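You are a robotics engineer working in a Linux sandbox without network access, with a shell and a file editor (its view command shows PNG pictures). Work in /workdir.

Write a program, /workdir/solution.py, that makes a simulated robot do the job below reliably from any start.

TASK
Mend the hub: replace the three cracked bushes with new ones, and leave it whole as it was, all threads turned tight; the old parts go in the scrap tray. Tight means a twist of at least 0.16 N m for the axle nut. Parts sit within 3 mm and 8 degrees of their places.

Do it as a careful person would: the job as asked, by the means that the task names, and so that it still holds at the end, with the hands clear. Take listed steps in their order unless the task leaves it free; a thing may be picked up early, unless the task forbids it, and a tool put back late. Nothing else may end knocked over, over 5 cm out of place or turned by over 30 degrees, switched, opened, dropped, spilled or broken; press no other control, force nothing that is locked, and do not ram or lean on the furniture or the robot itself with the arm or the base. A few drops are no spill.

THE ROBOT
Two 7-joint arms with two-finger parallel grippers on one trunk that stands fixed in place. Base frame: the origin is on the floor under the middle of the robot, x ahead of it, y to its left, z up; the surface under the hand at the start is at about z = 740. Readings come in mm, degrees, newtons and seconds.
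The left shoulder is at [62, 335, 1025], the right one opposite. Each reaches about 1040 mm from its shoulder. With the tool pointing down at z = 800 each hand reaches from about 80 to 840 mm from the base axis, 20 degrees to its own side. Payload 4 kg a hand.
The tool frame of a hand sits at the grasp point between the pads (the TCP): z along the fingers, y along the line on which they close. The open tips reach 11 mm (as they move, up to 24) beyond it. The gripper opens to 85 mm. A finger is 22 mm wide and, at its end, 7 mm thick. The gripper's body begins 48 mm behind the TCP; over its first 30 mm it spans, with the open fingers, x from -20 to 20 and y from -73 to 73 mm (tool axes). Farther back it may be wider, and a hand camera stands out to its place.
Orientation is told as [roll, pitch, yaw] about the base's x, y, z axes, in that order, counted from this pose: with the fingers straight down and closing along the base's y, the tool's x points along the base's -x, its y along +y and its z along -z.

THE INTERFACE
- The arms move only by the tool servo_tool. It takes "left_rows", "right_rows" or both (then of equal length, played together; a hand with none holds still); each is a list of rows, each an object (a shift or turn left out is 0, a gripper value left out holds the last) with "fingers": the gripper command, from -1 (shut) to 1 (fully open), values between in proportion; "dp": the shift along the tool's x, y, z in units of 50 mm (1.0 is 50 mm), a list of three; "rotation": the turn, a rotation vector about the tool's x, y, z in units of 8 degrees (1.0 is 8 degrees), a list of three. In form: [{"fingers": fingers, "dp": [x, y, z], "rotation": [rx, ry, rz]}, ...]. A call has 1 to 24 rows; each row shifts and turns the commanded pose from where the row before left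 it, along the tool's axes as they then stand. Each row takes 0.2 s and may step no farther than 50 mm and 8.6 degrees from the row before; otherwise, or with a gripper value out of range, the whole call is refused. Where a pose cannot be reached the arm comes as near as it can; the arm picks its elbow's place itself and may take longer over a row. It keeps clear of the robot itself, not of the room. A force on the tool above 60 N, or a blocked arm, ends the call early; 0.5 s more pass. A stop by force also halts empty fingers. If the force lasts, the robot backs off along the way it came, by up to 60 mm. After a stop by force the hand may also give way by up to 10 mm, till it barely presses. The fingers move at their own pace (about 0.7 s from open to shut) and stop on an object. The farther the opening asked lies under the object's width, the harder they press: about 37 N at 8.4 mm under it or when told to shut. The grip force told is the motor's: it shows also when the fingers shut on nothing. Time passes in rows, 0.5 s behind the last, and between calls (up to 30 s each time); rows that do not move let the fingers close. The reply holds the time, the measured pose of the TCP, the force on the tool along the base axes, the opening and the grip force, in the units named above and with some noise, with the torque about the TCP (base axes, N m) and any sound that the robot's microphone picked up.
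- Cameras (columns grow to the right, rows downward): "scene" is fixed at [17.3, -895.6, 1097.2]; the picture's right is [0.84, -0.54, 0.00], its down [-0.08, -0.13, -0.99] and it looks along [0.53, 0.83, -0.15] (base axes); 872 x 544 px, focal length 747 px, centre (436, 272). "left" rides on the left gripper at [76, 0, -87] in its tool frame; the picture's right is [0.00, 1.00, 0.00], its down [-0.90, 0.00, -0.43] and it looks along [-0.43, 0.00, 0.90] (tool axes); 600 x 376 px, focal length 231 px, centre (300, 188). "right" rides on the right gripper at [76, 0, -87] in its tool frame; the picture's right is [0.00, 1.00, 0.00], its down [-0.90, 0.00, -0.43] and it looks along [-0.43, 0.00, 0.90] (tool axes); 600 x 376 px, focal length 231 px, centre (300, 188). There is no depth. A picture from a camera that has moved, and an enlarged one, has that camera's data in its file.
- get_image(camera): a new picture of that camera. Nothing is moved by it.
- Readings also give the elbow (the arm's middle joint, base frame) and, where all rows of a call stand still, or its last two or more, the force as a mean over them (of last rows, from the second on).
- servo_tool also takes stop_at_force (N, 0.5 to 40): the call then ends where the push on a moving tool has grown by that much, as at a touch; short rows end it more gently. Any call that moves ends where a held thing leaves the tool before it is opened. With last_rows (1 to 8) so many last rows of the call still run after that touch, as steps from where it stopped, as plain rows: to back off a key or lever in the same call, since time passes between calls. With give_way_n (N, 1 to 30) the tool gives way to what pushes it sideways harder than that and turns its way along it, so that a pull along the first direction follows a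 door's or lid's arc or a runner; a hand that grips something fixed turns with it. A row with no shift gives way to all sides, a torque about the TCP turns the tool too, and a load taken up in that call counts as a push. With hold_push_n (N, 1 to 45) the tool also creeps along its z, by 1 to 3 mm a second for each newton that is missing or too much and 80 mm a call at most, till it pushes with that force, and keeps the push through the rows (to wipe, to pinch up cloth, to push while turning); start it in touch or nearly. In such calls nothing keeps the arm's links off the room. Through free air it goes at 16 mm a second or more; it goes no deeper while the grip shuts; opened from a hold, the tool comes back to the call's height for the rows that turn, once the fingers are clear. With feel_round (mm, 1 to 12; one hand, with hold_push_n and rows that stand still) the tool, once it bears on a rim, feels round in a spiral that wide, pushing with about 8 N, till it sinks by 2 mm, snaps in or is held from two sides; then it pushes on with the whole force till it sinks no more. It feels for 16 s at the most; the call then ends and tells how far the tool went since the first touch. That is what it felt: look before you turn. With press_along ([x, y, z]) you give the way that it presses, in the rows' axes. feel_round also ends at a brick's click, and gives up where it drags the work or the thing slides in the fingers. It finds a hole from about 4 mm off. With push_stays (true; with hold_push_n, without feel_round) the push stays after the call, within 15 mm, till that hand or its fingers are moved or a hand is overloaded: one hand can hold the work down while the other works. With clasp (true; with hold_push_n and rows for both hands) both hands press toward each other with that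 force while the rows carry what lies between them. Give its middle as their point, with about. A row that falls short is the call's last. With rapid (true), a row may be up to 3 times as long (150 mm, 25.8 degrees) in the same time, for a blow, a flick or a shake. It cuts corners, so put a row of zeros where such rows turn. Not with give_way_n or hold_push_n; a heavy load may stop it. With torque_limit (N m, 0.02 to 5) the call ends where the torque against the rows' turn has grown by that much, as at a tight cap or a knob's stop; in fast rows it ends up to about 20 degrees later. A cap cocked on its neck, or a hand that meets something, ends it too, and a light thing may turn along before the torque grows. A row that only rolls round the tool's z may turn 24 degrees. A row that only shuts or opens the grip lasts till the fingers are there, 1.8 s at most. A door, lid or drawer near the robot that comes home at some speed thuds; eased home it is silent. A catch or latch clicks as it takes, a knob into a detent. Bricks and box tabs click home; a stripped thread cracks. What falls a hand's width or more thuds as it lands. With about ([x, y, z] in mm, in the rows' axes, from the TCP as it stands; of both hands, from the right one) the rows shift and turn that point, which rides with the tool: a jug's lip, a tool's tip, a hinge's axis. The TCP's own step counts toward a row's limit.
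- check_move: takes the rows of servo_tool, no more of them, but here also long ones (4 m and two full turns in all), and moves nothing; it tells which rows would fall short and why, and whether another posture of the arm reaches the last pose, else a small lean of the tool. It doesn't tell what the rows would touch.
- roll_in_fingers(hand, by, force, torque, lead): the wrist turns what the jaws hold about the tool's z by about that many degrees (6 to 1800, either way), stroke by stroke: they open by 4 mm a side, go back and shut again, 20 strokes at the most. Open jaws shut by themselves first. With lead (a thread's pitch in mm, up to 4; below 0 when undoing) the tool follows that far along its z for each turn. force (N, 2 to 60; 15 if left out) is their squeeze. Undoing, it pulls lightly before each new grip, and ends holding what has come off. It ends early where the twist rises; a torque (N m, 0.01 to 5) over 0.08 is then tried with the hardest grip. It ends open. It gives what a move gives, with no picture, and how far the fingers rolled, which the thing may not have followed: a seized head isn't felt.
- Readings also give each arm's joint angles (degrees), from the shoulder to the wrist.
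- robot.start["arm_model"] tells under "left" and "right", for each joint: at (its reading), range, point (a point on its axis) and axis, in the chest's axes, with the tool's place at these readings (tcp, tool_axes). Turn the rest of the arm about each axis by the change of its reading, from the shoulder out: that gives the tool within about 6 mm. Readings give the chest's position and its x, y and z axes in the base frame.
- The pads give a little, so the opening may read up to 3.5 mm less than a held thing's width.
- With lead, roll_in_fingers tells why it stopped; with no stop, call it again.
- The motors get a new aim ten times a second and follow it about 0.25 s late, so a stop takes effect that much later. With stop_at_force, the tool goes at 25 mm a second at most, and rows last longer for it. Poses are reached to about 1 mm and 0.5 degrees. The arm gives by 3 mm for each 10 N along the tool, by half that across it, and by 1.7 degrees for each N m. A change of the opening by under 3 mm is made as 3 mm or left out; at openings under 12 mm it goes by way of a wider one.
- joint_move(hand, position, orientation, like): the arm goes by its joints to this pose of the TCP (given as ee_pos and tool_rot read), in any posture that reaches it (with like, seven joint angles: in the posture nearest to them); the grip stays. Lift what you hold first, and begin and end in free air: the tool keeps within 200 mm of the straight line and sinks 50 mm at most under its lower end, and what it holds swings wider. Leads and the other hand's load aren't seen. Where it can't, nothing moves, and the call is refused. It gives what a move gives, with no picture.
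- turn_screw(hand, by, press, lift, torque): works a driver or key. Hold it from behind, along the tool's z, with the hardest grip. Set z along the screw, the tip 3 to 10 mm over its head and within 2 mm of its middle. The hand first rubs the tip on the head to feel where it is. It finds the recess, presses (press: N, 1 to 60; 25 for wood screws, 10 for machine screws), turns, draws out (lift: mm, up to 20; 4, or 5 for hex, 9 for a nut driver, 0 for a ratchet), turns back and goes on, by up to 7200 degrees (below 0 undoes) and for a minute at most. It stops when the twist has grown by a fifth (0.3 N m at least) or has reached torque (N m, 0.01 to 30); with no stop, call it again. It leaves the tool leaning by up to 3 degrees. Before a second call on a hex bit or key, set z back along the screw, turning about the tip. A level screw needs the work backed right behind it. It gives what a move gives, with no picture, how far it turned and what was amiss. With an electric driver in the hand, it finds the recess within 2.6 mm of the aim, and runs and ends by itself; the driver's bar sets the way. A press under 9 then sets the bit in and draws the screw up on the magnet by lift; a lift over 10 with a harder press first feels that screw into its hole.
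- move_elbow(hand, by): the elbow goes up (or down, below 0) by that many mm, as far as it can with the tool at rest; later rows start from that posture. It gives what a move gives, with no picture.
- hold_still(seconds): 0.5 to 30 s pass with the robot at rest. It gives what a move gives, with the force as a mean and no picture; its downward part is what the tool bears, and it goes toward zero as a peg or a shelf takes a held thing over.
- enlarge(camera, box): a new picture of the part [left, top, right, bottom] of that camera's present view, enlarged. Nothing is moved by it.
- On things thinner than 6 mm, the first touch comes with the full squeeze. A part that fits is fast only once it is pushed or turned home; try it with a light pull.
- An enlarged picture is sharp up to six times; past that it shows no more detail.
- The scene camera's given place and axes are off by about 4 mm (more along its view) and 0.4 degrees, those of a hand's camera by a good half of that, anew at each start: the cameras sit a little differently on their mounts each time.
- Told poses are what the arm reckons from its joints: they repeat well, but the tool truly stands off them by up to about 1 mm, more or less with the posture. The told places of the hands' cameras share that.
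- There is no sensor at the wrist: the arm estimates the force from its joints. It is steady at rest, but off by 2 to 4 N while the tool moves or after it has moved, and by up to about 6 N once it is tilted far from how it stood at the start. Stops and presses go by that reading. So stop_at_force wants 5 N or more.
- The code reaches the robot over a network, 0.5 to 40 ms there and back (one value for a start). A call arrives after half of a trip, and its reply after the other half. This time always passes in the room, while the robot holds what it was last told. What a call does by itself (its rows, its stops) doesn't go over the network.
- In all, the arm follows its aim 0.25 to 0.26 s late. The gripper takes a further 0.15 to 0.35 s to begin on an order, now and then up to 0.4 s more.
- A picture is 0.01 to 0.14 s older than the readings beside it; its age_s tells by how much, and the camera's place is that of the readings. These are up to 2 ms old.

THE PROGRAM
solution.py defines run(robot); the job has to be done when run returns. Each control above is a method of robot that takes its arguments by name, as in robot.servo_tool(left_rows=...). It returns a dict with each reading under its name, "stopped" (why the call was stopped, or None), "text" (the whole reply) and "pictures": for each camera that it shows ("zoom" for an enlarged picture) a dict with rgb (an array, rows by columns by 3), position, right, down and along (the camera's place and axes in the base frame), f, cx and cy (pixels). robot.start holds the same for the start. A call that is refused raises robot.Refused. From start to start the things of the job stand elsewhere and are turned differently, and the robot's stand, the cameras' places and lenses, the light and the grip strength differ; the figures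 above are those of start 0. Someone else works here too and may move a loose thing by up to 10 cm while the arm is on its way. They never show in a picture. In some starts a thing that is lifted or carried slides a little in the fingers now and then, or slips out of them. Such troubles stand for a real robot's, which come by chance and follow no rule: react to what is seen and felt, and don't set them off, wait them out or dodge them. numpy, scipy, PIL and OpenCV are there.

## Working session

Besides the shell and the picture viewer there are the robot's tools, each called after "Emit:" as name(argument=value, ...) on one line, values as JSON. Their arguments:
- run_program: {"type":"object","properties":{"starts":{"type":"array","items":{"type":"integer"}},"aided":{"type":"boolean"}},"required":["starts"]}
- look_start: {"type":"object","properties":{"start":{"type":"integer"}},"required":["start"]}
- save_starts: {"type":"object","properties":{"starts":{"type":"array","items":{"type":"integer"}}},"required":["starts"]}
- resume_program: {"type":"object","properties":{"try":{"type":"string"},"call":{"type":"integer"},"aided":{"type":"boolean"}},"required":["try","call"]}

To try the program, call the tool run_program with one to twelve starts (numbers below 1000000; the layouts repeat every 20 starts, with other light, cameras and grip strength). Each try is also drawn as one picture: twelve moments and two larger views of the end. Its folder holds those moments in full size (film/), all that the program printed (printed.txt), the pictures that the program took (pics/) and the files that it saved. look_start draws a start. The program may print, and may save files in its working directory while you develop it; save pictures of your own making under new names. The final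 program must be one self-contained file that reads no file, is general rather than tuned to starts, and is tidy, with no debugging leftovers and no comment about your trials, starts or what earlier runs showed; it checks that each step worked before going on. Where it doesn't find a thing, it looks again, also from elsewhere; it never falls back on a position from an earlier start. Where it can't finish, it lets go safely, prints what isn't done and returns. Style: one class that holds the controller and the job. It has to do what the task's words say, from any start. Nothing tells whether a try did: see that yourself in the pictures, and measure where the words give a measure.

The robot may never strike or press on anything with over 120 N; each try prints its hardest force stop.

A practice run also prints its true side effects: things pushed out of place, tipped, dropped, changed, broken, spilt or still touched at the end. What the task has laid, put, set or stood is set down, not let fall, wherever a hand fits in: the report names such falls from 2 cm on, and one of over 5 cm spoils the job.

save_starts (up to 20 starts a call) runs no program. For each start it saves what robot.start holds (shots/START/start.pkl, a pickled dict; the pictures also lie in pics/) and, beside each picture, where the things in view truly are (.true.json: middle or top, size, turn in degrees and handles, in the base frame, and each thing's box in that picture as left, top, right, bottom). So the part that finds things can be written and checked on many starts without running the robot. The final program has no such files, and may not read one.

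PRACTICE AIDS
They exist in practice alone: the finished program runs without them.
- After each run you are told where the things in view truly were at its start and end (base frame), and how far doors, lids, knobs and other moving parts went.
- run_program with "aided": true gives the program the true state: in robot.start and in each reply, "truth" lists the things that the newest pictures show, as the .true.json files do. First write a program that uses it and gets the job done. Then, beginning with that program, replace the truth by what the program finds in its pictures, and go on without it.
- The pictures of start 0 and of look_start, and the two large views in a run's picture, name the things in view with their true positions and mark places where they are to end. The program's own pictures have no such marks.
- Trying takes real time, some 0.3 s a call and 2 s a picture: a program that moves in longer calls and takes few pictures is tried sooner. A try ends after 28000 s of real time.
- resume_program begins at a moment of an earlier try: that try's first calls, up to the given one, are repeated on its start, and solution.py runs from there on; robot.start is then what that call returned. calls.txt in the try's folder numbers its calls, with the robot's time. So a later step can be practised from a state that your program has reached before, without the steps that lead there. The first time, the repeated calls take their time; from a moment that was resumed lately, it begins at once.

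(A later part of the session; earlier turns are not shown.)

View /workdir/v/hands.png

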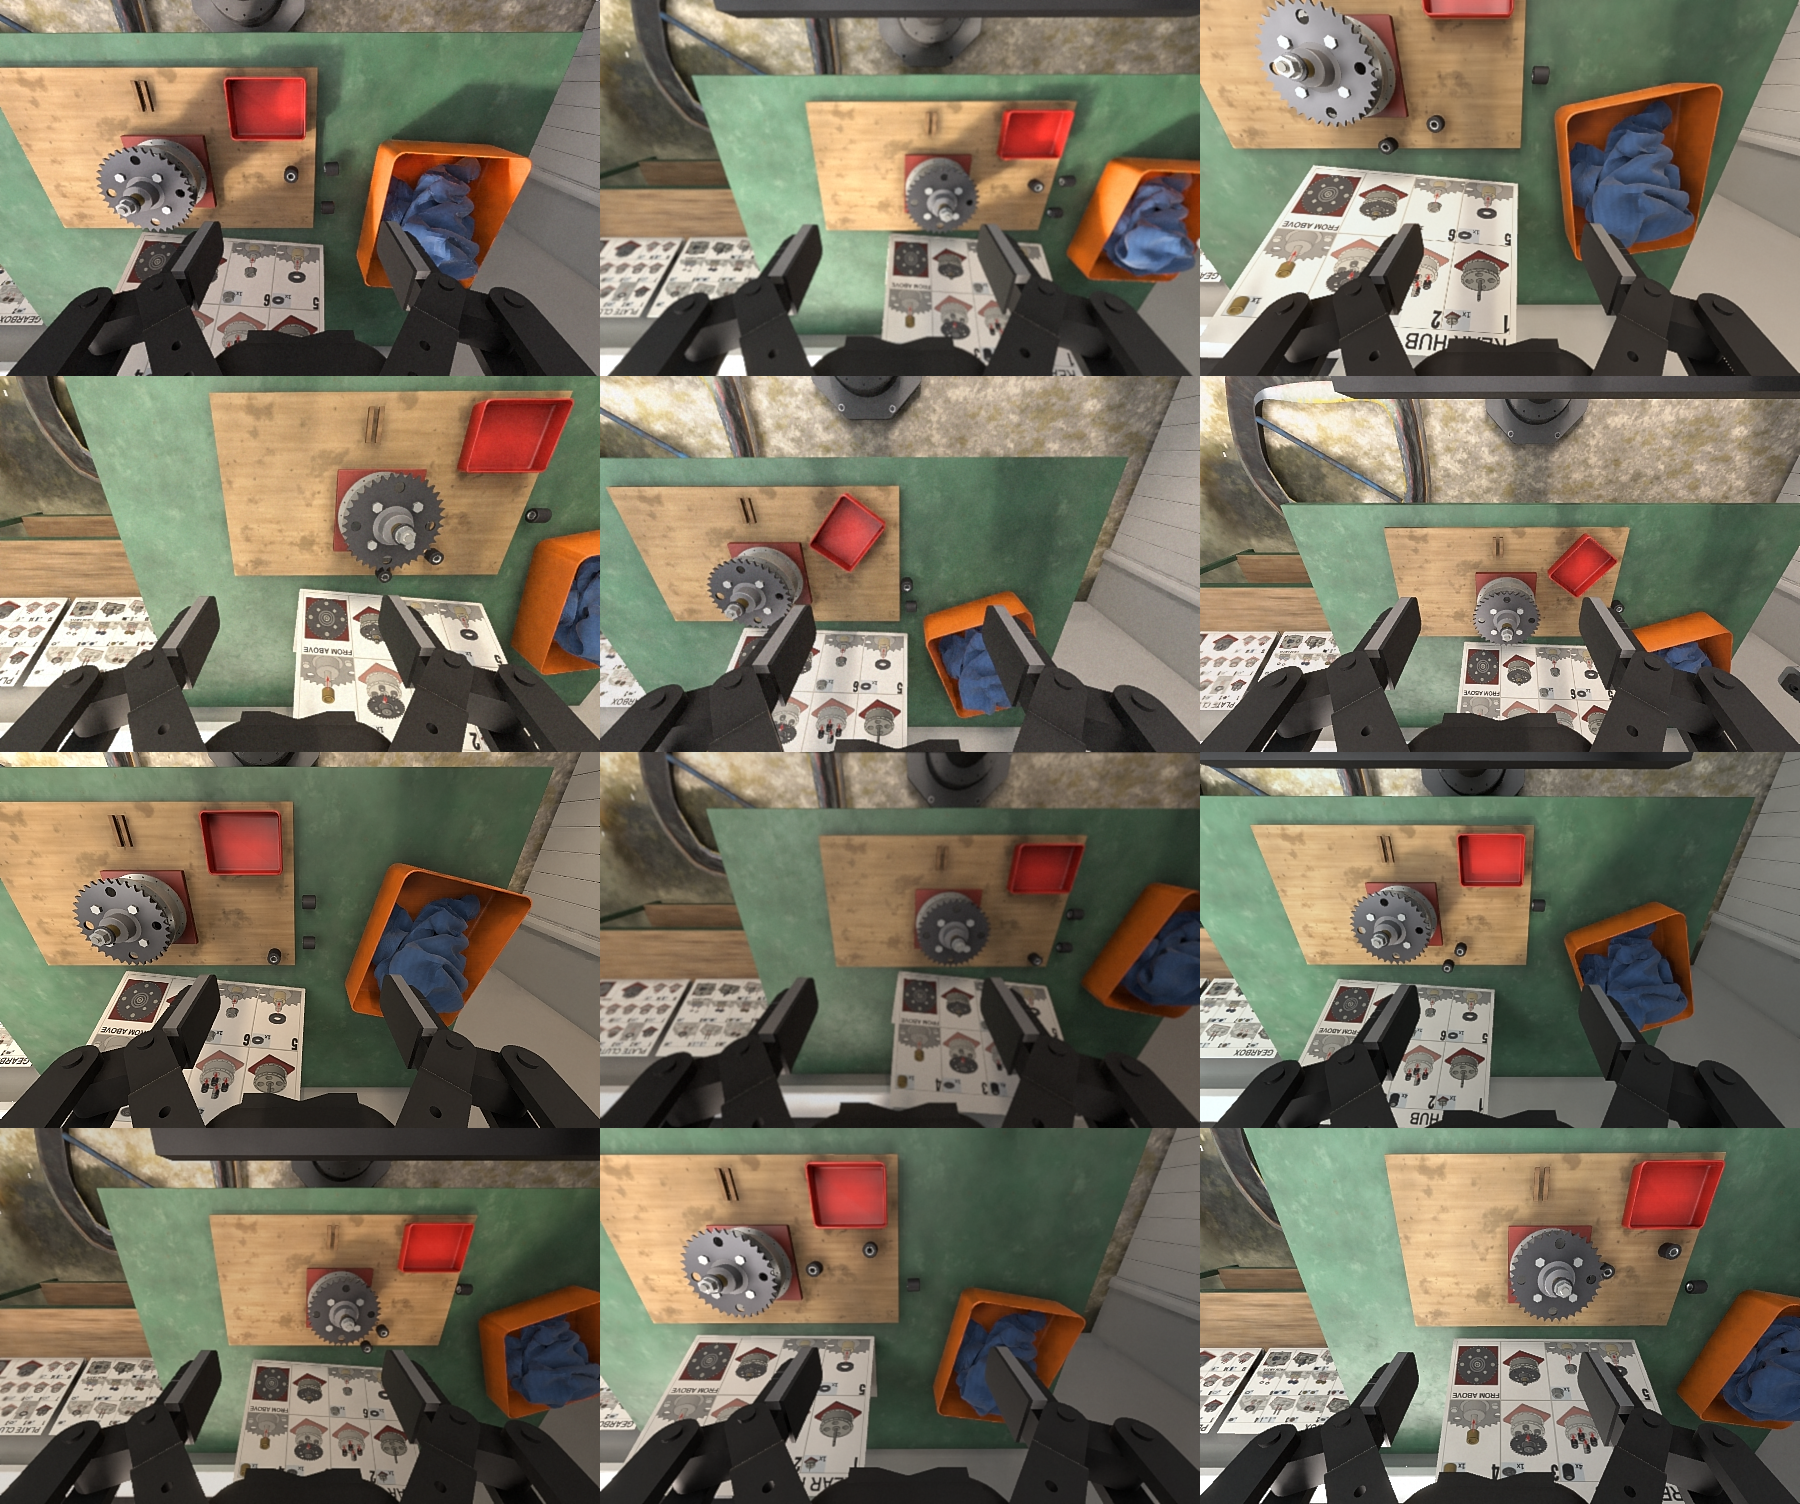

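```bash
cd /workdir; mkdir -p dev; cat > dev/base.py <<'EOF'
import numpy as np, cv2, time, os, pickle
from scipy.spatial.transform import Rotation as Rot
R0 = np.diag([-1.0, 1.0, -1.0])
def rot(roll=0, pitch=0, yaw=0):
    return Rot.from_euler('xyz', [roll, pitch, yaw], degrees=True).as_matrix() @ R0
class B:
    def __init__(s, robot):
        s.r = robot; s.last = robot.start; s.truth = {}
        s.n=0
    def pose(s, h):
        return np.array(s.last[h+'_ee_pos'], float), rot(*s.last[h+'_tool_rot'])
    def note(s, rep):
        s.last = rep
        return rep
    def rows(s, h, p, R, step=40, astep=8, fingers=None, start=None):
        p0, Ra = start or s.pose(h)
        p = np.array(p, float)
        rv = Rot.from_matrix(Ra.T @ R).as_rotvec(degrees=True)
        n = int(max(1, np.ceil(np.linalg.norm(p-p0)/step), np.ceil(np.linalg.norm(rv)/astep)))
        out = []
        for i in range(n):
            Ri = Ra @ Rot.from_rotvec(rv*i/n, degrees=True).as_matrix()
            row = {'dp': list(Ri.T @ (p-p0)/n/50), 'rotation': list(rv/n/8)}
            if fingers is not None: row['fingers'] = fingers
            out.append(row)
        return out
    def move(s, h, p, R, step=40, fingers=None, **kw):
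        rows = s.rows(h, p, R, step, fingers=fingers)
        for i in range(0, len(rows), 24):
            rep = s.note(s.r.servo_tool(**{h+'_rows': rows[i:i+24]}, **kw))
            if rep['stopped']: break
        q, Q = s.pose(h)
        print('move', h, np.round(p,1), 'err', np.round(q-p,1), np.round(Rot.from_matrix(Q@R.T).as_rotvec(degrees=True),1), 'F', rep[h+'_force'], 'w', rep[h+'_width'], 't', rep['t'], rep['stopped'] or '')
        return rep
    def grip(s, h, mm):
        f = max(-1, min(1, mm/42.5-1))
        rep = s.note(s.r.servo_tool(**{h+'_rows': [{'fingers': f}]}))
        print('grip', h, mm, 'w', rep[h+'_width'], 'ff', rep[h+'_finger_force'], 'F', rep[h+'_force'], 't', rep['t'], rep['stopped'] or '')
        return rep
    def pic(s, cam):
        rep = s.r.get_image(camera=cam)
        s.lastpic = rep
        return rep['pictures'][cam]
    def zoom(s, cam, box):
        rep = s.r.enlarge(camera=cam, box=[int(b) for b in box])
        s.lastpic = rep
        return rep['pictures']['zoom']
def project(pic, P):
    d = np.asarray(P, float) - pic['position']
    z = d @ pic['along']
    return np.stack([pic['cx'] + pic['f']*(d@pic['right'])/z, pic['cy'] + pic['f']*(d@pic['down'])/z], -1)
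def things(rep):
    t = rep['truth']
    return t['things'] if isinstance(t, dict) else t
EOF
cat dev/base.py > solution.py; cat >> solution.py <<'EOF'
def run(robot):
    b = B(robot)
    print(os.getcwd(), os.listdir('.'), os.path.exists('/workdir/dev/base.py'))
    print(type(robot.start['truth']), str(robot.start['truth'])[:300])
    print([m for m in dir(robot) if not m.startswith('_')])
    H = np.array([453., -195, 0])
    t0=time.time()
    rep = b.move('right', H+[0,0,960], rot())
    print(rep['text'], rep.keys(), rep['pictures'].keys(), time.time()-t0)
    p = b.pic('right'); print(b.lastpic['text'], b.lastpic.keys(), time.time()-t0)
    u = project(p, H+[0,0,880])
    z = b.zoom('right', [u[0]-50,u[1]-40,u[0]+50,u[1]+40]); print({k:(v if k!='rgb' else v.shape) for k,v in z.items()}, b.lastpic['text'], time.time()-t0)
    z = b.zoom('right', [u[0]-150,u[1]-150,u[0]+150,u[1]+100]); print({k:(v if k!='rgb' else v.shape) for k,v in z.items()})
    # side view
    R = rot(0,-45,0)
    rep = b.move('right', H+[-110,0,930], R)
    p = b.pic('right')
    u = project(p, H+[0,0,850])
    z = b.zoom('right', [u[0]-110,u[1]-90,u[0]+110,u[1]+90]); print({k:(v if k!='rgb' else v.shape) for k,v in z.items()})
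    R = rot(0,25.5,0)
    rep = b.move('right', H+[10,0,960], R)
    p = b.pic('right')
    u = project(p, H+[0,0,850])
    z = b.zoom('right', [u[0]-110,u[1]-90,u[0]+110,u[1]+90]); print({k:(v if k!='rgb' else v.shape) for k,v in z.items()})
    s = robot.start['pictures']['scene']
    u = project(s, H+[0,0,850])
    z = b.zoom('scene', [u[0]-80,u[1]-60,u[0]+80,u[1]+60]); print({k:(v if k!='rgb' else v.shape) for k,v in z.items()})
EOF
```

```text
(no output)
```

Emit:
run_program(starts=[0], aided=true)

```text
start 0: the program ran to its end; ended at 6 s after 11 calls; force stops 0; side effects: none; picture: runs/002_start0/film.png
truly, at the start (base frame, mm): damper bush middle [487.0, 70.0, 765.0], turned -179.0 degrees; damper bush middle [460.0, -26.0, 765.0], turned -30.0 degrees; damper bush middle [559.0, -257.0, 765.0], turned -97.0 degrees; damper bush middle [424.0, -224.0, 825.0], turned -90.0 degrees; sprocket carrier middle [453.0, -195.0, 844.0], turned -90.0 degrees; axle collar middle [453.0, -195.0, 876.0], turned -90.0 degrees; thick washer middle [453.0, -195.0, 886.0], turned -90.0 degrees; axle nut middle [453.0, -195.0, 894.0], turned -90.0 degrees; cracked bush middle [482.0, -224.0, 825.0], turned -90.0 degrees; scrap top [378.0, -7.0, 756.0], turned -89.0 degrees; scrap tray middle [378.0, -7.0, 767.0], turned -89.0 degrees; rear hub middle [453.0, -195.0, 828.0], turned -90.0 degrees; rear hub board middle [428.0, -195.0, 750.0], turned -90.0 degrees
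truly, at the end (base frame, mm): damper bush middle [487.0, 70.0, 765.0], turned -179.0 degrees; damper bush middle [460.0, -26.0, 765.0], turned -30.0 degrees; damper bush middle [559.0, -257.0, 765.0], turned -97.0 degrees; damper bush middle [424.0, -224.0, 825.0], turned -90.0 degrees; sprocket carrier middle [453.0, -195.0, 844.0], turned -90.0 degrees; axle collar middle [453.0, -195.0, 876.0], turned -90.0 degrees; thick washer middle [453.0, -195.0, 886.0], turned -90.0 degrees; axle nut middle [453.0, -195.0, 894.0], turned -90.0 degrees; cracked bush middle [482.0, -224.0, 825.0], turned -90.0 degrees; scrap top [378.0, -7.0, 756.0], turned -89.0 degrees; rear hub middle [453.0, -195.0, 828.0], turned -90.0 degrees; rear hub board middle [428.0, -195.0, 750.0], turned -90.0 degrees; scrap tray middle [378.0, -7.0, 767.0], turned -89.0 degrees; rear hub leaflet middle [750.0, -211.0, 873.0], turned -81.0 degrees
]
right_tool_rot: [-0.2, 0.2, 0.0]
right_force: [-0.7, -1.2, 2.4]
right_ft_torque: [0.07, 0.01, 0.02]
right_width: 85.0
right_finger_force: 0.1
right_joint angles: [149.2, -42.7, 98.3, 100.8, 43.6, 76.8, 119.4]
right_elbow: [308.0, -463.0, 1337.9]
right joints allow a turn about the tool's z of: [330.0, -80.0]
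chest position: [0.0, 0.0, 1024.8]
chest axes: [[1.0, 0.0001, 0.0], [-0.0001, 1.0, 0.0], [0.0, 0.0, 1.0]] dict_keys(['stopped', 'text', 't', 'left_ee_pos', 'left_tool_rot', 'left_force', 'left_ft_torque', 'left_width', 'left_finger_force', 'left_joint angles', 'left_elbow', 'right_ee_pos', 'right_tool_rot', 'right_force', 'right_ft_torque', 'right_width', 'right_finger_force', 'right_joint angles', 'right_elbow', "right joints allow a turn about the tool's z of", 'chest position', 'chest axes', 'truth', 'pictures']) dict_keys([]) 0.6180782318115234
taken dict_keys(['stopped', 'text', 'taken', 'truth', 'pictures']) 0.9846971035003662
{'position': array([ 377.3, -193.1, 1047.2]), 'right': array([ 7.0e-04,  1.0e+00, -4.1e-03]), 'down': array([0.9038, 0.0011, 0.4281]), 'along': array([ 0.4281, -0.004 , -0.9038]), 'f': 1085.3, 'cx': 309.4, 'cy': 206.8, 'age_s': 0.097, 'rgb': (376, 600, 3)} 4.70 times; it has an f, cx and cy of its own 1.2660768032073975
{'position': array([ 377.3, -193.1, 1047.2]), 'right': array([ 6.0e-04,  1.0e+00, -4.1e-03]), 'down': array([0.9037, 0.0012, 0.4283]), 'along': array([ 0.4283, -0.0039, -0.9036]), 'f': 347.3, 'cx': 303.0, 'cy': 231.6, 'age_s': 0.084, 'rgb': (376, 600, 3)}
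move right [ 343. -195.  930.] err [25.1 -0.7  6.8] [ 0.1 10.4 -0. ] F [0.0, -1.4, 0.9] w 85.0 t 3.5 
{'position': array([ 256.2, -194.4,  965.8]), 'right': array([6.e-04, 1.e+00, 8.e-04]), 'down': array([ 0.4986, -0.001 ,  0.8668]), 'along': array([ 0.8668, -0.    , -0.4986]), 'f': 482.3, 'cx': 302.1, 'cy': 194.3, 'age_s': 0.092, 'rgb': (376, 600, 3)}
move right [ 463. -195.  960.] err [-0.2  1.1  0.5] [ 0.2 -0.2  0.3] F [-1.7, -1.1, 1.2] w 85.0 t 6.0 
{'position': array([ 431.4, -193.7, 1071.9]), 'right': array([-0.0056,  1.    ,  0.0013]), 'down': array([1.    , 0.0056, 0.0045]), 'along': array([ 0.0046,  0.0013, -1.    ]), 'f': 482.3, 'cx': 304.2, 'cy': 144.1, 'age_s': 0.088, 'rgb': (376, 600, 3)}
{'position': array([  17.3, -895.6, 1097.2]), 'right': array([ 0.8445, -0.5355,  0.    ]), 'down': array([-0.082 , -0.1293, -0.9882]), 'along': array([ 0.5292,  0.8346, -0.1531]), 'f': 3387.8, 'cx': 467.7, 'cy': -194.9, 'age_s': 0.108, 'rgb': (544, 872, 3)}
```

```bash
cd /workdir; ls -R runs/002_start0; head -c 1500 runs/002_start0/printed.txt; cat runs/002_start0/calls.txt | cut -c1-200; python3 -c "
from PIL import Image
import glob
fs=sorted(glob.glob('runs/002_start0/pics/*zoom*.png'))
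print(fs)
W=Image.new('RGB',(1500,1130))
for k,f in enumerate(fs[:3]):
    W.paste(Image.open(f),(0,k*376))
W.paste(Image.open(fs[3]),(600,0))
W.paste(Image.open(fs[4]),(600,400))
W.save('v/a.png')
"
```

```text
runs/002_start0:
calls.txt
film
film.png
pics
printed.txt
solution.py

runs/002_start0/film:
00_0s.png
01_0s.png
02_0s.png
03_6s.png
04_6s.png
05_6s.png
06_6s.png
07_6s.png
08_6s.png
09_6s.png
10_6s.png
11_6s.png

runs/002_start0/pics:
000_left.json
000_left.png
000_right.json
000_right.png
000_scene.json
000_scene.png
002_right.json
002_right.png
003_zoom.json
003_zoom.png
004_zoom.json
004_zoom.png
006_right.json
006_right.png
007_zoom.json
007_zoom.png
010_right.json
010_right.png
011_zoom.json
011_zoom.png
012_zoom.json
012_zoom.png
/workdir/runs/002_start0 ['.link', 'solution.py', 'printed.txt', 'pics'] True
<class 'list'> [{'name': 'damper bush', 'centre': [487.0, 70.0, 765.0], 'size': [28.0, 28.0, 26.0], 'yaw': -179.0, 'tilt': 0, 'foot_top_z': [752.0, 778.0]}, {'name': 'damper bush', 'centre': [460.0, -26.0, 765.0], 'size': [28.0, 28.0, 26.0], 'yaw': -30.0, 'tilt': 0, 'foot_top_z': [752.0, 778.0]}, {'name': 'damper 
['Refused', 'start']
move right [ 453. -195.  960.] err [-0.3  0.7 -0.5] [-0.2  0.2  0. ] F [-0.7, -1.2, 2.4] w 85.0 t 1.7 
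t: 1.7
left_ee_pos: [453.5, 70.5, 1093.4]
left_tool_rot: [0.0, -0.1, -0.1]
left_force: [0.3, -1.3, -0.1]
left_ft_torque: [0.21, 0.05, -0.04]
left_width: 85.0
left_finger_force: 0.1
left_joint angles: [22.6, 23.0, -17.3, 69.9, 6.7, 88.0, 141.3]
left_elbow: [211.9, 273.0, 1412.9]
right_ee_pos: [452.7, -194.3, 959.5]
right_tool_rot: [-0.2, 0.2, 0.0]
right_force: [-0.7, -1.2, 2.4]
right_ft_torque: [0.07, 0.01, 0.02]
right_width: 85.0
right_finger_force: 0.1
right_joint angles: [149.2, -42.7, 98.3, 100.8, 43.6, 76.8, 119.4]
right_elbow: [308.0, -463.0, 1337.9]
right joints allow a turn about the tool's z of: [330.0, -80.0]
chest position: [0.0, 0.0, 1024.8]
chest axes: [[1.0, 0.0001, 0.0], [-0.0001, 1.0, 0.0], [0.0, 0.0, 1.0]] dict_keys(['stopped', 'text', 't', 'left_ee_pos', 'left_tool_rot', 'left_force', 'left_ft_torque', 'left_width', 'left_finger_force', 'left_joint angles', 'left_elbow', 'right_ee_pos', 'right_tool_rot', 'right_force', 'right_ft_torque', 'right_width'1 1.7 s servo_tool
2 1.8 s get_image
3 1.8 s enlarge
4 1.8 s enlarge
5 3.5 s servo_tool
6 3.5 s get_image
7 3.5 s enlarge
8 6.0 s servo_tool
9 6.0 s get_image
10 6.0 s enlarge
11 6.0 s enlarge
['runs/002_start0/pics/003_zoom.png', 'runs/002_start0/pics/004_zoom.png', 'runs/002_start0/pics/007_zoom.png', 'runs/002_start0/pics/011_zoom.png', 'runs/002_start0/pics/012_zoom.png']
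```

View /workdir/v/a.png

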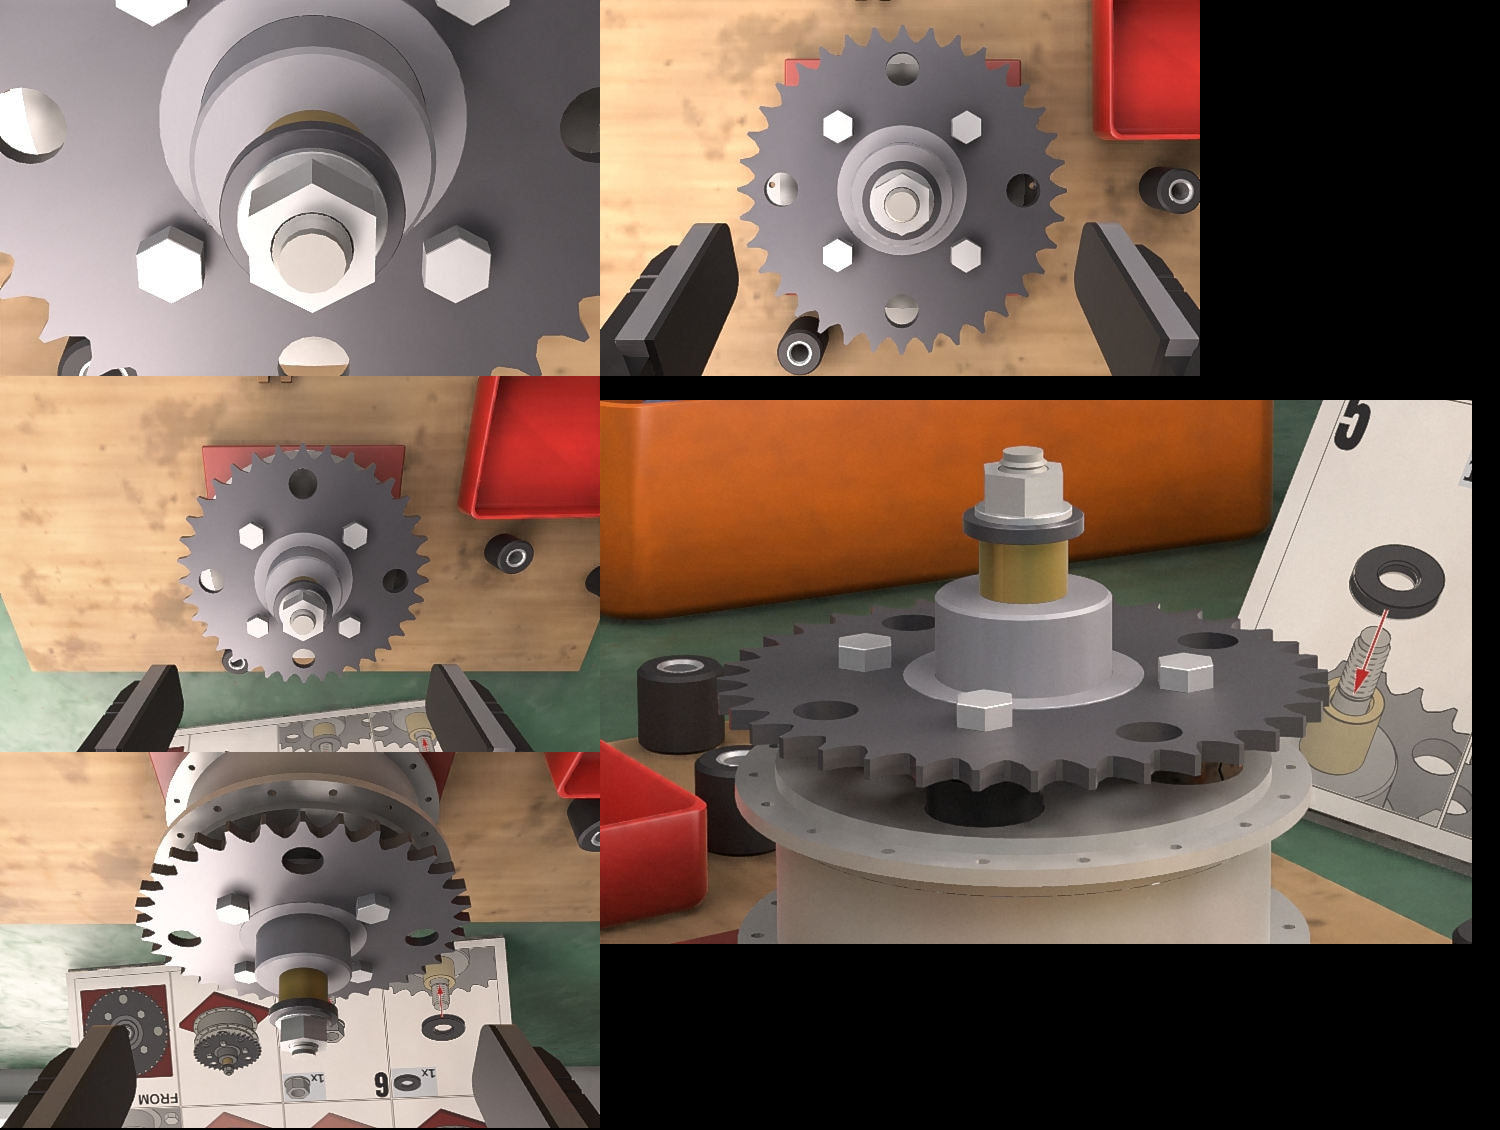

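```bash
cd /workdir; cat >> dev/base.py <<'EOF'
def show(rep, *names):
    for t in things(rep):
        if any(n in t['name'] for n in names):
            print('   T', t['name'], t.get('centre'), 'yaw', t.get('yaw'), 'tilt', t.get('tilt'), t.get('foot_top_z'))
def brief(rep, h):
    keep=[l for l in rep['text'].split('\n') if not l.startswith(('left' if h=='right' else 'right','chest',h+'_elbow'))]
    print('   ', ' | '.join(keep))
def shot(b, cam, P, half=60):
    p = b.pic(cam); u = project(p, P)
    hw = half*1.6
    x0=np.clip(u[0]-hw,0,2*p['cx']-2*hw); y0=np.clip(u[1]-half,0,2*p['cy']-2*half)
    return b.zoom(cam, [x0,y0,x0+2*hw,y0+2*half])
EOF
cat > solution.py <<'EOF'
import sys; sys.path.insert(0,'/workdir/dev')
from base import *
def run(robot):
    b = B(robot); h='right'
    H = np.array([453., -195, 0])
    b.move(h, H+[-50,-150,850], rot(), fingers=0)
    for w in (85, 44, 28, 17, 0):
        b.grip(h, w)
        b.move(h, H+[-50,-150,785], rot())
        rep=b.move(h, H+[-50,-150,755], rot(), step=2, stop_at_force=6)
        brief(rep,h)
        rep=b.note(robot.hold_still(seconds=0.5)); brief(rep,h)
        b.move(h, H+[-50,-150,790], rot())
    b.move(h, H+[-50,-150,960], rot())
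    b.move(h, H+[0,0,960], rot(), fingers=-0.2)
    b.move(h, H+[0,0,916], rot())
    shot(b,h,H+[0,0,895],40)
    rep=b.grip(h,0); brief(rep,h)
    shot(b,h,H+[0,0,895],40)
    shot(b,'scene',H+[0,0,895],45)
    for k in range(4):
        rep=b.note(robot.servo_tool(right_rows=[{'rotation':[0,0,-0.5]}]*2+[{}]*2)); brief(rep,h)
        b.pic('scene'); show(b.lastpic,'nut')
    rep=b.note(robot.roll_in_fingers(hand=h, by=-360, lead=-1.75)); brief(rep,h)
    b.pic('scene'); show(b.lastpic,'nut')
    rep=b.note(robot.roll_in_fingers(hand=h, by=-720, lead=-1.75)); brief(rep,h)
    shot(b,'scene',H+[0,0,895],45); show(b.lastpic,'nut')
EOF
```

```text
(no output)
```

Emit:
run_program(starts=[0], aided=true)

```text
start 0: the program ran to its end; ended at 147 s after 49 calls; force stops 0; side effects: none; picture: runs/003_start0/film.png
truly, at the start (base frame, mm): damper bush middle [487.0, 70.0, 765.0], turned -179.0 degrees; damper bush middle [460.0, -26.0, 765.0], turned -30.0 degrees; damper bush middle [559.0, -257.0, 765.0], turned -97.0 degrees; damper bush middle [424.0, -224.0, 825.0], turned -90.0 degrees; sprocket carrier middle [453.0, -195.0, 844.0], turned -90.0 degrees; axle collar middle [453.0, -195.0, 876.0], turned -90.0 degrees; thick washer middle [453.0, -195.0, 886.0], turned -90.0 degrees; axle nut middle [453.0, -195.0, 894.0], turned -90.0 degrees; cracked bush middle [482.0, -224.0, 825.0], turned -90.0 degrees; scrap top [378.0, -7.0, 756.0], turned -89.0 degrees; scrap tray middle [378.0, -7.0, 767.0], turned -89.0 degrees; rear hub middle [453.0, -195.0, 828.0], turned -90.0 degrees; rear hub board middle [428.0, -195.0, 750.0], turned -90.0 degrees
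truly, at the end (base frame, mm): damper bush middle [487.0, 70.0, 765.0], turned -179.0 degrees; damper bush middle [460.0, -26.0, 765.0], turned -30.0 degrees; damper bush middle [559.0, -257.0, 765.0], turned -97.0 degrees; damper bush middle [424.0, -224.0, 825.0], turned -90.0 degrees; sprocket carrier middle [453.0, -195.0, 844.0], turned -90.0 degrees; axle collar middle [453.0, -195.0, 876.0], turned -90.0 degrees; thick washer middle [453.0, -195.0, 886.0], turned -90.0 degrees; axle nut middle [453.0, -195.0, 899.0], turned -58.0 degrees; cracked bush middle [482.0, -224.0, 825.0], turned -90.0 degrees; scrap top [378.0, -7.0, 756.0], turned -89.0 degrees; rear hub middle [453.0, -195.0, 828.0], turned -90.0 degrees; rear hub board middle [428.0, -195.0, 750.0], turned -90.0 degrees; scrap tray middle [378.0, -7.0, 767.0], turned -89.0 degrees; rear hub leaflet middle [750.0, -211.0, 873.0], turned -81.0 degrees
n force: [2.25, 0.92, 0.11] | right_ft_torque: [0.23, -0.22, 0.08] | right_width: 18.7 | right_finger_force: 36.5 | right_joint angles: [149.7, -49.5, 96.9, 105.4, 51.6, 74.9, 120.6] | right joints allow a turn about the tool's z of: [330.0, -70.0]
   T axle nut [453.0, -195.0, 894.0] yaw -82.0 tilt 0 [888.0, 900.0]
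    t: 41.7 | right_ee_pos: [453.7, -195.1, 916.4] | right_tool_rot: [0.1, -0.3, 15.9] | right_force: [2.6, 0.9, 0.7] | right_mean force: [2.55, 0.92, 0.79] | right_ft_torque: [-0.05, -0.09, 0.11] | right_width: 18.7 | right_finger_force: 36.8 | right_joint angles: [149.5, -50.5, 95.6, 105.5, 52.5, 75.8, 127.7] | right joints allow a turn about the tool's z of: [340.0, -60.0]
   T axle nut [453.0, -195.0, 894.0] yaw -74.0 tilt 0 [888.0, 900.0]
    t: 43.1 | right_ee_pos: [453.8, -195.3, 916.3] | right_tool_rot: [0.2, -0.4, 23.7] | right_force: [3.1, 1.4, 0.6] | right_mean force: [2.97, 1.35, 0.6] | right_ft_torque: [-0.1, -0.02, 0.06] | right_width: 18.7 | right_finger_force: 37.4 | right_joint angles: [149.3, -52.0, 93.8, 105.6, 53.8, 77.2, 134.2] | right joints allow a turn about the tool's z of: [350.0, -50.0]
   T axle nut [453.0, -195.0, 894.0] yaw -66.0 tilt 0 [888.0, 900.0]
    t: 44.4 | right_ee_pos: [453.8, -195.2, 916.4] | right_tool_rot: [0.2, -0.2, 32.0] | right_force: [2.1, 1.5, 1.9] | right_mean force: [1.98, 1.6, 1.84] | right_ft_torque: [0.08, 0.21, 0.1] | right_width: 18.7 | right_finger_force: 36.6 | right_joint angles: [149.4, -53.7, 92.1, 105.4, 55.0, 79.0, 141.3] | right joints allow a turn about the tool's z of: [350.0, -50.0]
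   T axle nut [453.0, -195.0, 894.0] yaw -58.0 tilt 0 [888.0, 900.0]
    t: 80.1 | right_ee_pos: [453.2, -195.6, 918.4] | right_tool_rot: [0.2, 0.1, 32.0] | right_force: [-1.8, -0.9, 2.0] | right_mean force: [-1.79, -0.83, 1.97] | right_ft_torque: [0.08, -0.38, 0.09] | right_width: 29.2 | right_finger_force: 0.1 | right_joint angles: [150.4, -62.5, 82.6, 105.0, 61.3, 89.4, 134.9] | fingers rolled: -360.0 | strokes: 3
   T axle nut [453.0, -195.0, 896.0] yaw -58.0 tilt 0 [890.0, 901.0]
    t: 147.2 | right_ee_pos: [452.8, -195.4, 922.0] | right_tool_rot: [-0.4, 0.5, 31.9] | right_force: [-2.9, -0.7, 1.5] | right_mean force: [-2.96, -0.75, 1.53] | right_ft_torque: [0.12, -0.43, 0.23] | right_width: 29.2 | right_finger_force: 0.1 | right_joint angles: [151.7, -65.2, 79.2, 104.4, 63.2, 94.1, 132.6] | fingers rolled: -720.0 | strokes: 5
   T axle nut [453.0, -195.0, 899.0] yaw -58.0 tilt 0 [893.0, 905.0]
```

```bash
cd /workdir; cat > dev/mont.py <<'EOF'
import sys,glob
from PIL import Image, ImageDraw
def mont(fs,out,cols=3,w=600):
    ims=[Image.open(f).convert('RGB') for f in fs]
    h=int(w*376/600)
    W=Image.new('RGB',(w*min(cols,len(ims)),h*((len(ims)+cols-1)//cols)))
    for k,(f,im) in enumerate(zip(fs,ims)):
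        s=min(w/im.width,h/im.height)
        im=im.resize((int(im.width*s),int(im.height*s)),Image.LANCZOS)
        ImageDraw.Draw(im).text((3,3),f.split('/')[-1],fill=(255,255,0))
        W.paste(im,((k%cols)*w,(k//cols)*h))
    W.save(out)
if __name__=='__main__':
    cols=int(sys.argv[1]); w=int(sys.argv[2])
    mont(sys.argv[3:],'/workdir/v/a.png',cols,w)
EOF
head -42 runs/003_start0/printed.txt | sed 's/right_joint angles.*of: \[[^]]*\]//; s/right_//g' | cut -c1-330; python3 dev/mont.py 2 600 runs/003_start0/pics/*zoom.png
```

```text
move right [ 403. -345.  850.] err [-0.2  0.3 -0.2] [-0.2  0.1  0.1] F [-1.2, 0.7, 1.1] w 42.5 t 2.3 
grip right 85 w 85.0 ff 0.0 F [-1.1, 0.8, 1.1] t 3.6 
move right [ 403. -345.  785.] err [-0.3  1.2 -0.4] [ 0.2 -0.1  0. ] F [-0.7, -1.5, 1.4] w 85.0 t 4.7 
move right [ 403. -345.  755.] err [ 0.5 -1.3  7.8] [ 0.1 -0.2  0. ] F [-0.9, -0.6, 3.3] w 85.0 t 7.9 stopped in row 13 (right hand): the force on the tool changed by as much as was asked; the commanded pose now lies on the row's line, as far along as the tool got
    t: 7.9 | ee_pos: [403.5, -346.3, 762.8] | tool_rot: [0.1, -0.2, 0.0] | force: [-0.9, -0.6, 3.3] | ft_torque: [0.05, -0.15, 0.15] | width: 85.0 | finger_force: 0.0 |  | stopped in row 13 (right hand): the force on the tool changed by as much as was asked; the commanded pose now lies on the row's line, as far along as the tool
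    t: 8.9 | ee_pos: [403.5, -346.3, 762.9] | tool_rot: [0.1, -0.2, 0.0] | force: [-0.8, -0.6, 3.0] | mean force: [-0.8, -0.59, 3.02] | ft_torque: [0.07, -0.16, 0.15] | width: 85.0 | finger_force: 0.1 | joint angles: [130.3, -61.2, 109.6, 127.7, 76.4, 58.1, 110.9]
move right [ 403. -345.  790.] err [-0.6  0.3  0.1] [-0.3  0.1  0. ] F [-0.7, -0.3, 1.1] w 85.0 t 9.6 
grip right 44 w 44.5 ff 0.1 F [-0.7, -0.3, 1.0] t 11.1 
move right [ 403. -345.  785.] err [-0.5  0.  -0.4] [0.1 0.  0. ] F [-0.5, 0.7, 2.1] w 44.5 t 11.8 
move right [ 403. -345.  755.] err [-0.3  0.4 19. ] [ 0.1 -0.1  0. ] F [0.1, 0.8, 2.2] w 44.5 t 14.0 stopped in row 8 (right hand): the force on the tool changed by as much as was asked; the commanded pose now lies on the row's line, as far along as the tool got
    t: 14.0 | ee_pos: [402.7, -344.6, 774.0] | tool_rot: [0.1, -0.1, 0.0] | force: [0.1, 0.8, 2.2] | ft_torque: [-0.06, -0.01, 0.07] | width: 44.5 | finger_force: 0.3 |  | stopped in row 8 (right hand): the force on the tool changed by as much as was asked; the commanded pose now lies on the row's line, as far along as the tool 
    t: 15.1 | ee_pos: [402.7, -344.6, 774.0] | tool_rot: [0.1, -0.1, 0.0] | force: [0.1, 0.8, 1.8] | mean force: [0.09, 0.82, 1.96] | ft_torque: [-0.02, 0.0, 0.06] | width: 44.5 | finger_force: 0.1 | joint angles: [129.8, -60.3, 107.7, 127.4, 74.2, 59.1, 111.9]
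move right [ 403. -345.  790.] err [ 0.8 -0.3 -0.9] [-0.3  0.2  0. ] F [-0.8, -0.5, 0.8] w 44.5 t 15.8 
grip right 28 w 28.5 ff 0.0 F [-0.9, -0.5, 1.0] t 16.9 
move right [ 403. -345.  785.] err [-0.7 -0.7  0.3] [ 0.1 -0.1  0. ] F [-1.2, -0.1, 1.2] w 28.5 t 17.6 
move right [ 403. -345.  755.] err [-0.2 -0.2 20.6] [ 0.2 -0.1  0. ] F [-1.9, -0.7, 1.6] w 28.5 t 19.7 stopped in row 8 (right hand): the force on the tool changed by as much as was asked; the commanded pose now lies on the row's line, as far along as the tool got
    t: 19.7 | ee_pos: [402.8, -345.2, 775.6] | tool_rot: [0.2, -0.1, 0.0] | force: [-1.9, -0.7, 1.6] | ft_torque: [0.17, -0.18, 0.28] | width: 28.5 | finger_force: 0.0 |  | stopped in row 8 (right hand): the force on the tool changed by as much as was asked; the commanded pose now lies on the row's line, as far along as the tool
    t: 20.7 | ee_pos: [402.8, -345.3, 775.6] | tool_rot: [0.2, -0.1, 0.0] | force: [-2.1, -0.8, 1.3] | mean force: [-2.03, -0.7, 1.36] | ft_torque: [0.18, -0.18, 0.28] | width: 28.5 | finger_force: 0.1 | joint angles: [129.5, -60.3, 107.2, 127.3, 74.0, 59.5, 112.1]
move right [ 403. -345.  790.] err [0.6 0.2 0.1] [ 0.1 -0.2  0. ] F [-0.2, 0.4, 0.9] w 28.5 t 21.4 
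grip right 17 w 17.2 ff 0.0 F [-0.3, 1.1, 1.2] t 22.6 
move right [ 403. -345.  785.] err [0.3 0.  0.3] [-0.1  0.1  0. ] F [-0.1, 0.9, 2.1] w 17.2 t 23.3 
move right [ 403. -345.  755.] err [ 0.5  0.2 21.4] [-0.1  0.1  0. ] F [0.7, -0.2, 2.1] w 17.2 t 25.3 stopped in row 8 (right hand): the force on the tool changed by as much as was asked; the commanded pose now lies on the row's line, as far along as the tool got
    t: 25.3 | ee_pos: [403.5, -344.8, 776.4] | tool_rot: [-0.1, 0.1, 0.0] | force: [0.7, -0.2, 2.1] | ft_torque: [0.12, 0.0, 0.2] | width: 17.2 | finger_force: 0.0 |  | stopped in row 8 (right hand): the force on the tool changed by as much as was asked; the commanded pose now lies on the row's line, as far along as the tool got
    t: 26.3 | ee_pos: [403.7, -345.0, 776.4] | tool_rot: [-0.1, 0.1, 0.0] | force: [0.8, -0.1, 1.7] | mean force: [0.7, -0.11, 1.79] | ft_torque: [0.11, 0.0, 0.2] | width: 17.2 | finger_force: 0.0 | joint angles: [129.7, -60.4, 107.0, 127.0, 73.8, 60.0, 112.1]
move right [ 403. -345.  790.] err [-0.4  0.3 -0.1] [ 0.4 -0.2  0. ] F [-0.4, -0.6, 0.2] w 17.2 t 27.0 
grip right 0 w 0.0 ff 26.2 F [-0.4, -0.6, 0.1] t 28.1 
move right [ 403. -345.  785.] err [ 0.1 -0.8 -0.8] [0.  0.1 0. ] F [-0.9, -0.3, 1.6] w 0.0 t 28.9 
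move right [ 403. -345.  755.] err [ 0.3 -0.9 21. ] [0. 0. 0.] F [-0.6, 0.2, 2.2] w 0.0 t 30.7 stopped in row 7 (right hand): the force on the tool changed by as much as was asked; the commanded pose now lies on the row's line, as far along as the tool got
    t: 30.7 | ee_pos: [403.3, -345.9, 776.0] | tool_rot: [0.0, 0.0, 0.0] | force: [-0.6, 0.2, 2.2] | ft_torque: [-0.1, 0.08, 0.4] | width: 0.0 | finger_force: 27.2 |  | stopped in row 7 (right hand): the force on the tool changed by as much as was asked; the commanded pose now lies on the row's line, as far along as the tool got
    t: 31.7 | ee_pos: [403.3, -346.0, 776.0] | tool_rot: [0.0, 0.0, 0.0] | force: [-0.6, 0.2, 2.0] | mean force: [-0.65, 0.2, 2.1] | ft_torque: [-0.11, 0.09, 0.4] | width: 0.0 | finger_force: 26.9 | joint angles: [129.5, -60.6, 106.9, 127.2, 74.0, 60.2, 112.1]
move right [ 403. -345.  790.] err [-0.1  0.5  0.1] [-0.1 -0.1 -0. ] F [-0.5, 0.0, 2.1] w 0.0 t 32.4 
move right [ 403. -345.  960.] err [-0.2  0.3 -0.2] [ 0.  -0.1  0. ] F [-1.3, -0.5, -0.2] w 0.0 t 34.0 
move right [ 453. -195.  960.] err [ 0.9  0.2 -0.7] [-0.2  0.2 -0.1] F [-0.6, -0.8, 1.8] w 33.9 t 35.4 
move right [ 453. -195.  916.] err [ 0.9 -0.6  0.3] [-0.1  0.1 -0.1] F [-0.9, -0.3, 0.7] w 33.9 t 37.1 
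grip right 0 w 18.7 ff 36.7 F [2.4, 1.0, 0.5] t 39.0 
    t: 39.0 | ee_pos: [454.0, -195.3, 916.3] | tool_rot: [0.0, 0.1, -0.1] | force: [2.4, 1.0, 0.5] | mean force: [-0.39, 0.19, 0.65] | ft_torque: [-0.11, -0.09, 0.09] | width: 18.7 | finger_force: 36.7 | 
    t: 40.4 | ee_pos: [453.8, -195.2, 916.4] | tool_rot: [0.0, -0.1, 7.9] | force: [2.2, 0.7, 0.1] | mean force: [2.25, 0.92, 0.11] | ft_torque: [0.23, -0.22, 0.08] | width: 18.7 | finger_force: 36.5 | 
   T axle nut [453.0, -195.0, 894.0] yaw -82.0 tilt 0 [888.0, 900.0]
    t: 41.7 | ee_pos: [453.7, -195.1, 916.4] | tool_rot: [0.1, -0.3, 15.9] | force: [2.6, 0.9, 0.7] | mean force: [2.55, 0.92, 0.79] | ft_torque: [-0.05, -0.09, 0.11] | width: 18.7 | finger_force: 36.8 | 
   T axle nut [453.0, -195.0, 894.0] yaw -74.0 tilt 0 [888.0, 900.0]
    t: 43.1 | ee_pos: [453.8, -195.3, 916.3] | tool_rot: [0.2, -0.4, 23.7] | force: [3.1, 1.4, 0.6] | mean force: [2.97, 1.35, 0.6] | ft_torque: [-0.1, -0.02, 0.06] | width: 18.7 | finger_force: 37.4 | 
   T axle nut [453.0, -195.0, 894.0] yaw -66.0 tilt 0 [888.0, 900.0]
```

View /workdir/v/a.png

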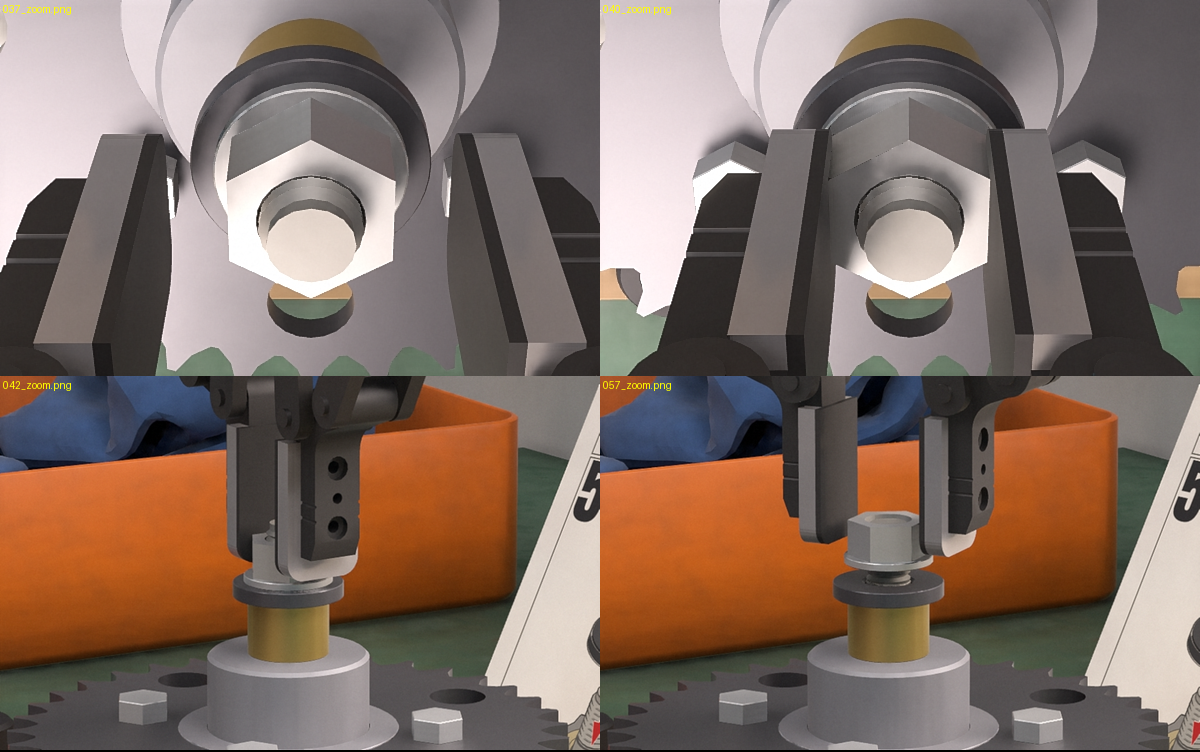

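```bash
cd /workdir; python3 - <<'EOF'
s=open('dev/base.py').read()
s=s.replace("s.n=0","s.cmd={h:s.pose(h) for h in ('left','right')}")
s=s.replace("""        rows = s.rows(h, p, R, step, fingers=fingers)
""","""        rows = s.rows(h, p, R, step, fingers=fingers, start=s.cmd[h])
""")
s=s.replace("""        q, Q = s.pose(h)
""","""        q, Q = s.pose(h)
        s.cmd[h] = (q, Q) if rep['stopped'] else (np.array(p,float), R)
""")
s=s.replace("rep['t'], rep['stopped'] or '')","rep['t'], (rep['stopped'] or '')[:90])")
s=s.replace("h+'_elbow'))]","h+'_elbow',h+'_joint',h+' joints'))]").replace("' | '.join(keep))","' | '.join(keep).replace(h+'_',''))")
open('dev/base.py','w').write(s)
EOF
cat > solution.py <<'EOF'
import sys; sys.path.insert(0,'/workdir/dev')
from base import *
def run(robot):
    b = B(robot); h='right'
    if 'right_ee_pos' not in robot.start: pass
EOF
cat > solution.py <<'EOF'
import sys; sys.path.insert(0,'/workdir/dev')
from base import *
def run(robot):
    robot.start = robot.hold_still(seconds=0.5)
    b = B(robot); h='right'
    H = np.array([453., -195, 0])
    for k in range(6):
        rep=b.note(robot.roll_in_fingers(hand=h, by=-360, lead=-1.75)); brief(rep,h)
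        shot(b,'scene',H+[0,0,895],45); show(b.lastpic,'nut')
        if rep[h+'_finger_force']>3: break
    b.cmd[h]=b.pose(h)
    p,R=b.pose(h)
    b.move(h,p+[0,0,25],R,step=5)
    shot(b,'scene',H+[0,0,895],45); show(b.lastpic,'nut')
    shot(b,h,b.pose(h)[0]+[0,0,-20],40)
EOF
```

```text
(no output)
```

Emit:
resume_program(try="003_start0", call=49, aided=true)

```text
start 0: the program ran to its end; ended at 257 s after 15 calls; force stops 0; side effects: rh nut is still touched; picture: runs/004_start0/film.png
truly, at the start (base frame, mm): damper bush middle [487.0, 70.0, 765.0], turned -179.0 degrees; damper bush middle [460.0, -26.0, 765.0], turned -30.0 degrees; damper bush middle [559.0, -257.0, 765.0], turned -97.0 degrees; damper bush middle [424.0, -224.0, 825.0], turned -90.0 degrees; sprocket carrier middle [453.0, -195.0, 844.0], turned -90.0 degrees; axle collar middle [453.0, -195.0, 876.0], turned -90.0 degrees; thick washer middle [453.0, -195.0, 886.0], turned -90.0 degrees; axle nut middle [453.0, -195.0, 894.0], turned -90.0 degrees; cracked bush middle [482.0, -224.0, 825.0], turned -90.0 degrees; scrap top [378.0, -7.0, 756.0], turned -89.0 degrees; scrap tray middle [378.0, -7.0, 767.0], turned -89.0 degrees; rear hub middle [453.0, -195.0, 828.0], turned -90.0 degrees; rear hub board middle [428.0, -195.0, 750.0], turned -90.0 degrees
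truly, at the end (base frame, mm): damper bush middle [487.0, 70.0, 765.0], turned -179.0 degrees; damper bush middle [460.0, -26.0, 765.0], turned -30.0 degrees; damper bush middle [559.0, -257.0, 765.0], turned -97.0 degrees; damper bush middle [424.0, -224.0, 825.0], turned -90.0 degrees; sprocket carrier middle [453.0, -195.0, 844.0], turned -90.0 degrees; axle collar middle [453.0, -195.0, 876.0], turned -90.0 degrees; thick washer middle [453.0, -195.0, 886.0], turned -90.0 degrees; axle nut middle [453.0, -196.0, 934.0], turned -58.0 degrees; cracked bush middle [482.0, -224.0, 825.0], turned -90.0 degrees; scrap top [378.0, -7.0, 756.0], turned -89.0 degrees; rear hub middle [453.0, -195.0, 828.0], turned -90.0 degrees; rear hub board middle [428.0, -195.0, 750.0], turned -90.0 degrees; scrap tray middle [378.0, -7.0, 767.0], turned -89.0 degrees; rear hub leaflet middle [750.0, -211.0, 873.0], turned -81.0 degrees
    t: 185.1 | ee_pos: [452.9, -195.5, 923.6] | tool_rot: [-0.5, 0.1, 32.0] | force: [-0.9, -0.2, 2.3] | mean force: [-0.9, -0.26, 2.28] | ft_torque: [0.1, 0.02, 0.14] | width: 29.2 | finger_force: 0.1 | fingers rolled: -360.0 | strokes: 3
   T axle nut [453.0, -195.0, 901.0] yaw -58.0 tilt 0 [895.0, 907.0]
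    t: 221.8 | ee_pos: [453.1, -195.2, 925.3] | tool_rot: [-0.8, -0.4, 32.3] | force: [-1.3, 0.8, 0.7] | mean force: [-1.35, 0.83, 0.71] | ft_torque: [-0.13, -0.1, 0.05] | width: 29.2 | finger_force: 0.0 | fingers rolled: -360.0 | strokes: 3
   T axle nut [453.0, -195.0, 903.0] yaw -58.0 tilt 0 [897.0, 908.0]
    t: 255.7 | ee_pos: [453.3, -195.6, 932.3] | tool_rot: [-0.6, -0.8, 32.4] | force: [-2.0, 0.0, 0.2] | ft_torque: [-0.02, -0.2, 0.13] | width: 18.7 | finger_force: 37.0 | fingers rolled: -360.0 | strokes: 3 | stopped: it has come off its thread and is still held
   T axle nut [453.0, -196.0, 909.0] yaw -58.0 tilt 1 [903.0, 915.0]
move right [ 453.3 -195.6  957.3] err [-0.3 -0.2 -0.1] [0. 0. 0.] F [-0.4, -0.4, 1.6] w 18.7 t 257.2 
   T axle nut [453.0, -196.0, 934.0] yaw -58.0 tilt 1 [929.0, 940.0]
```

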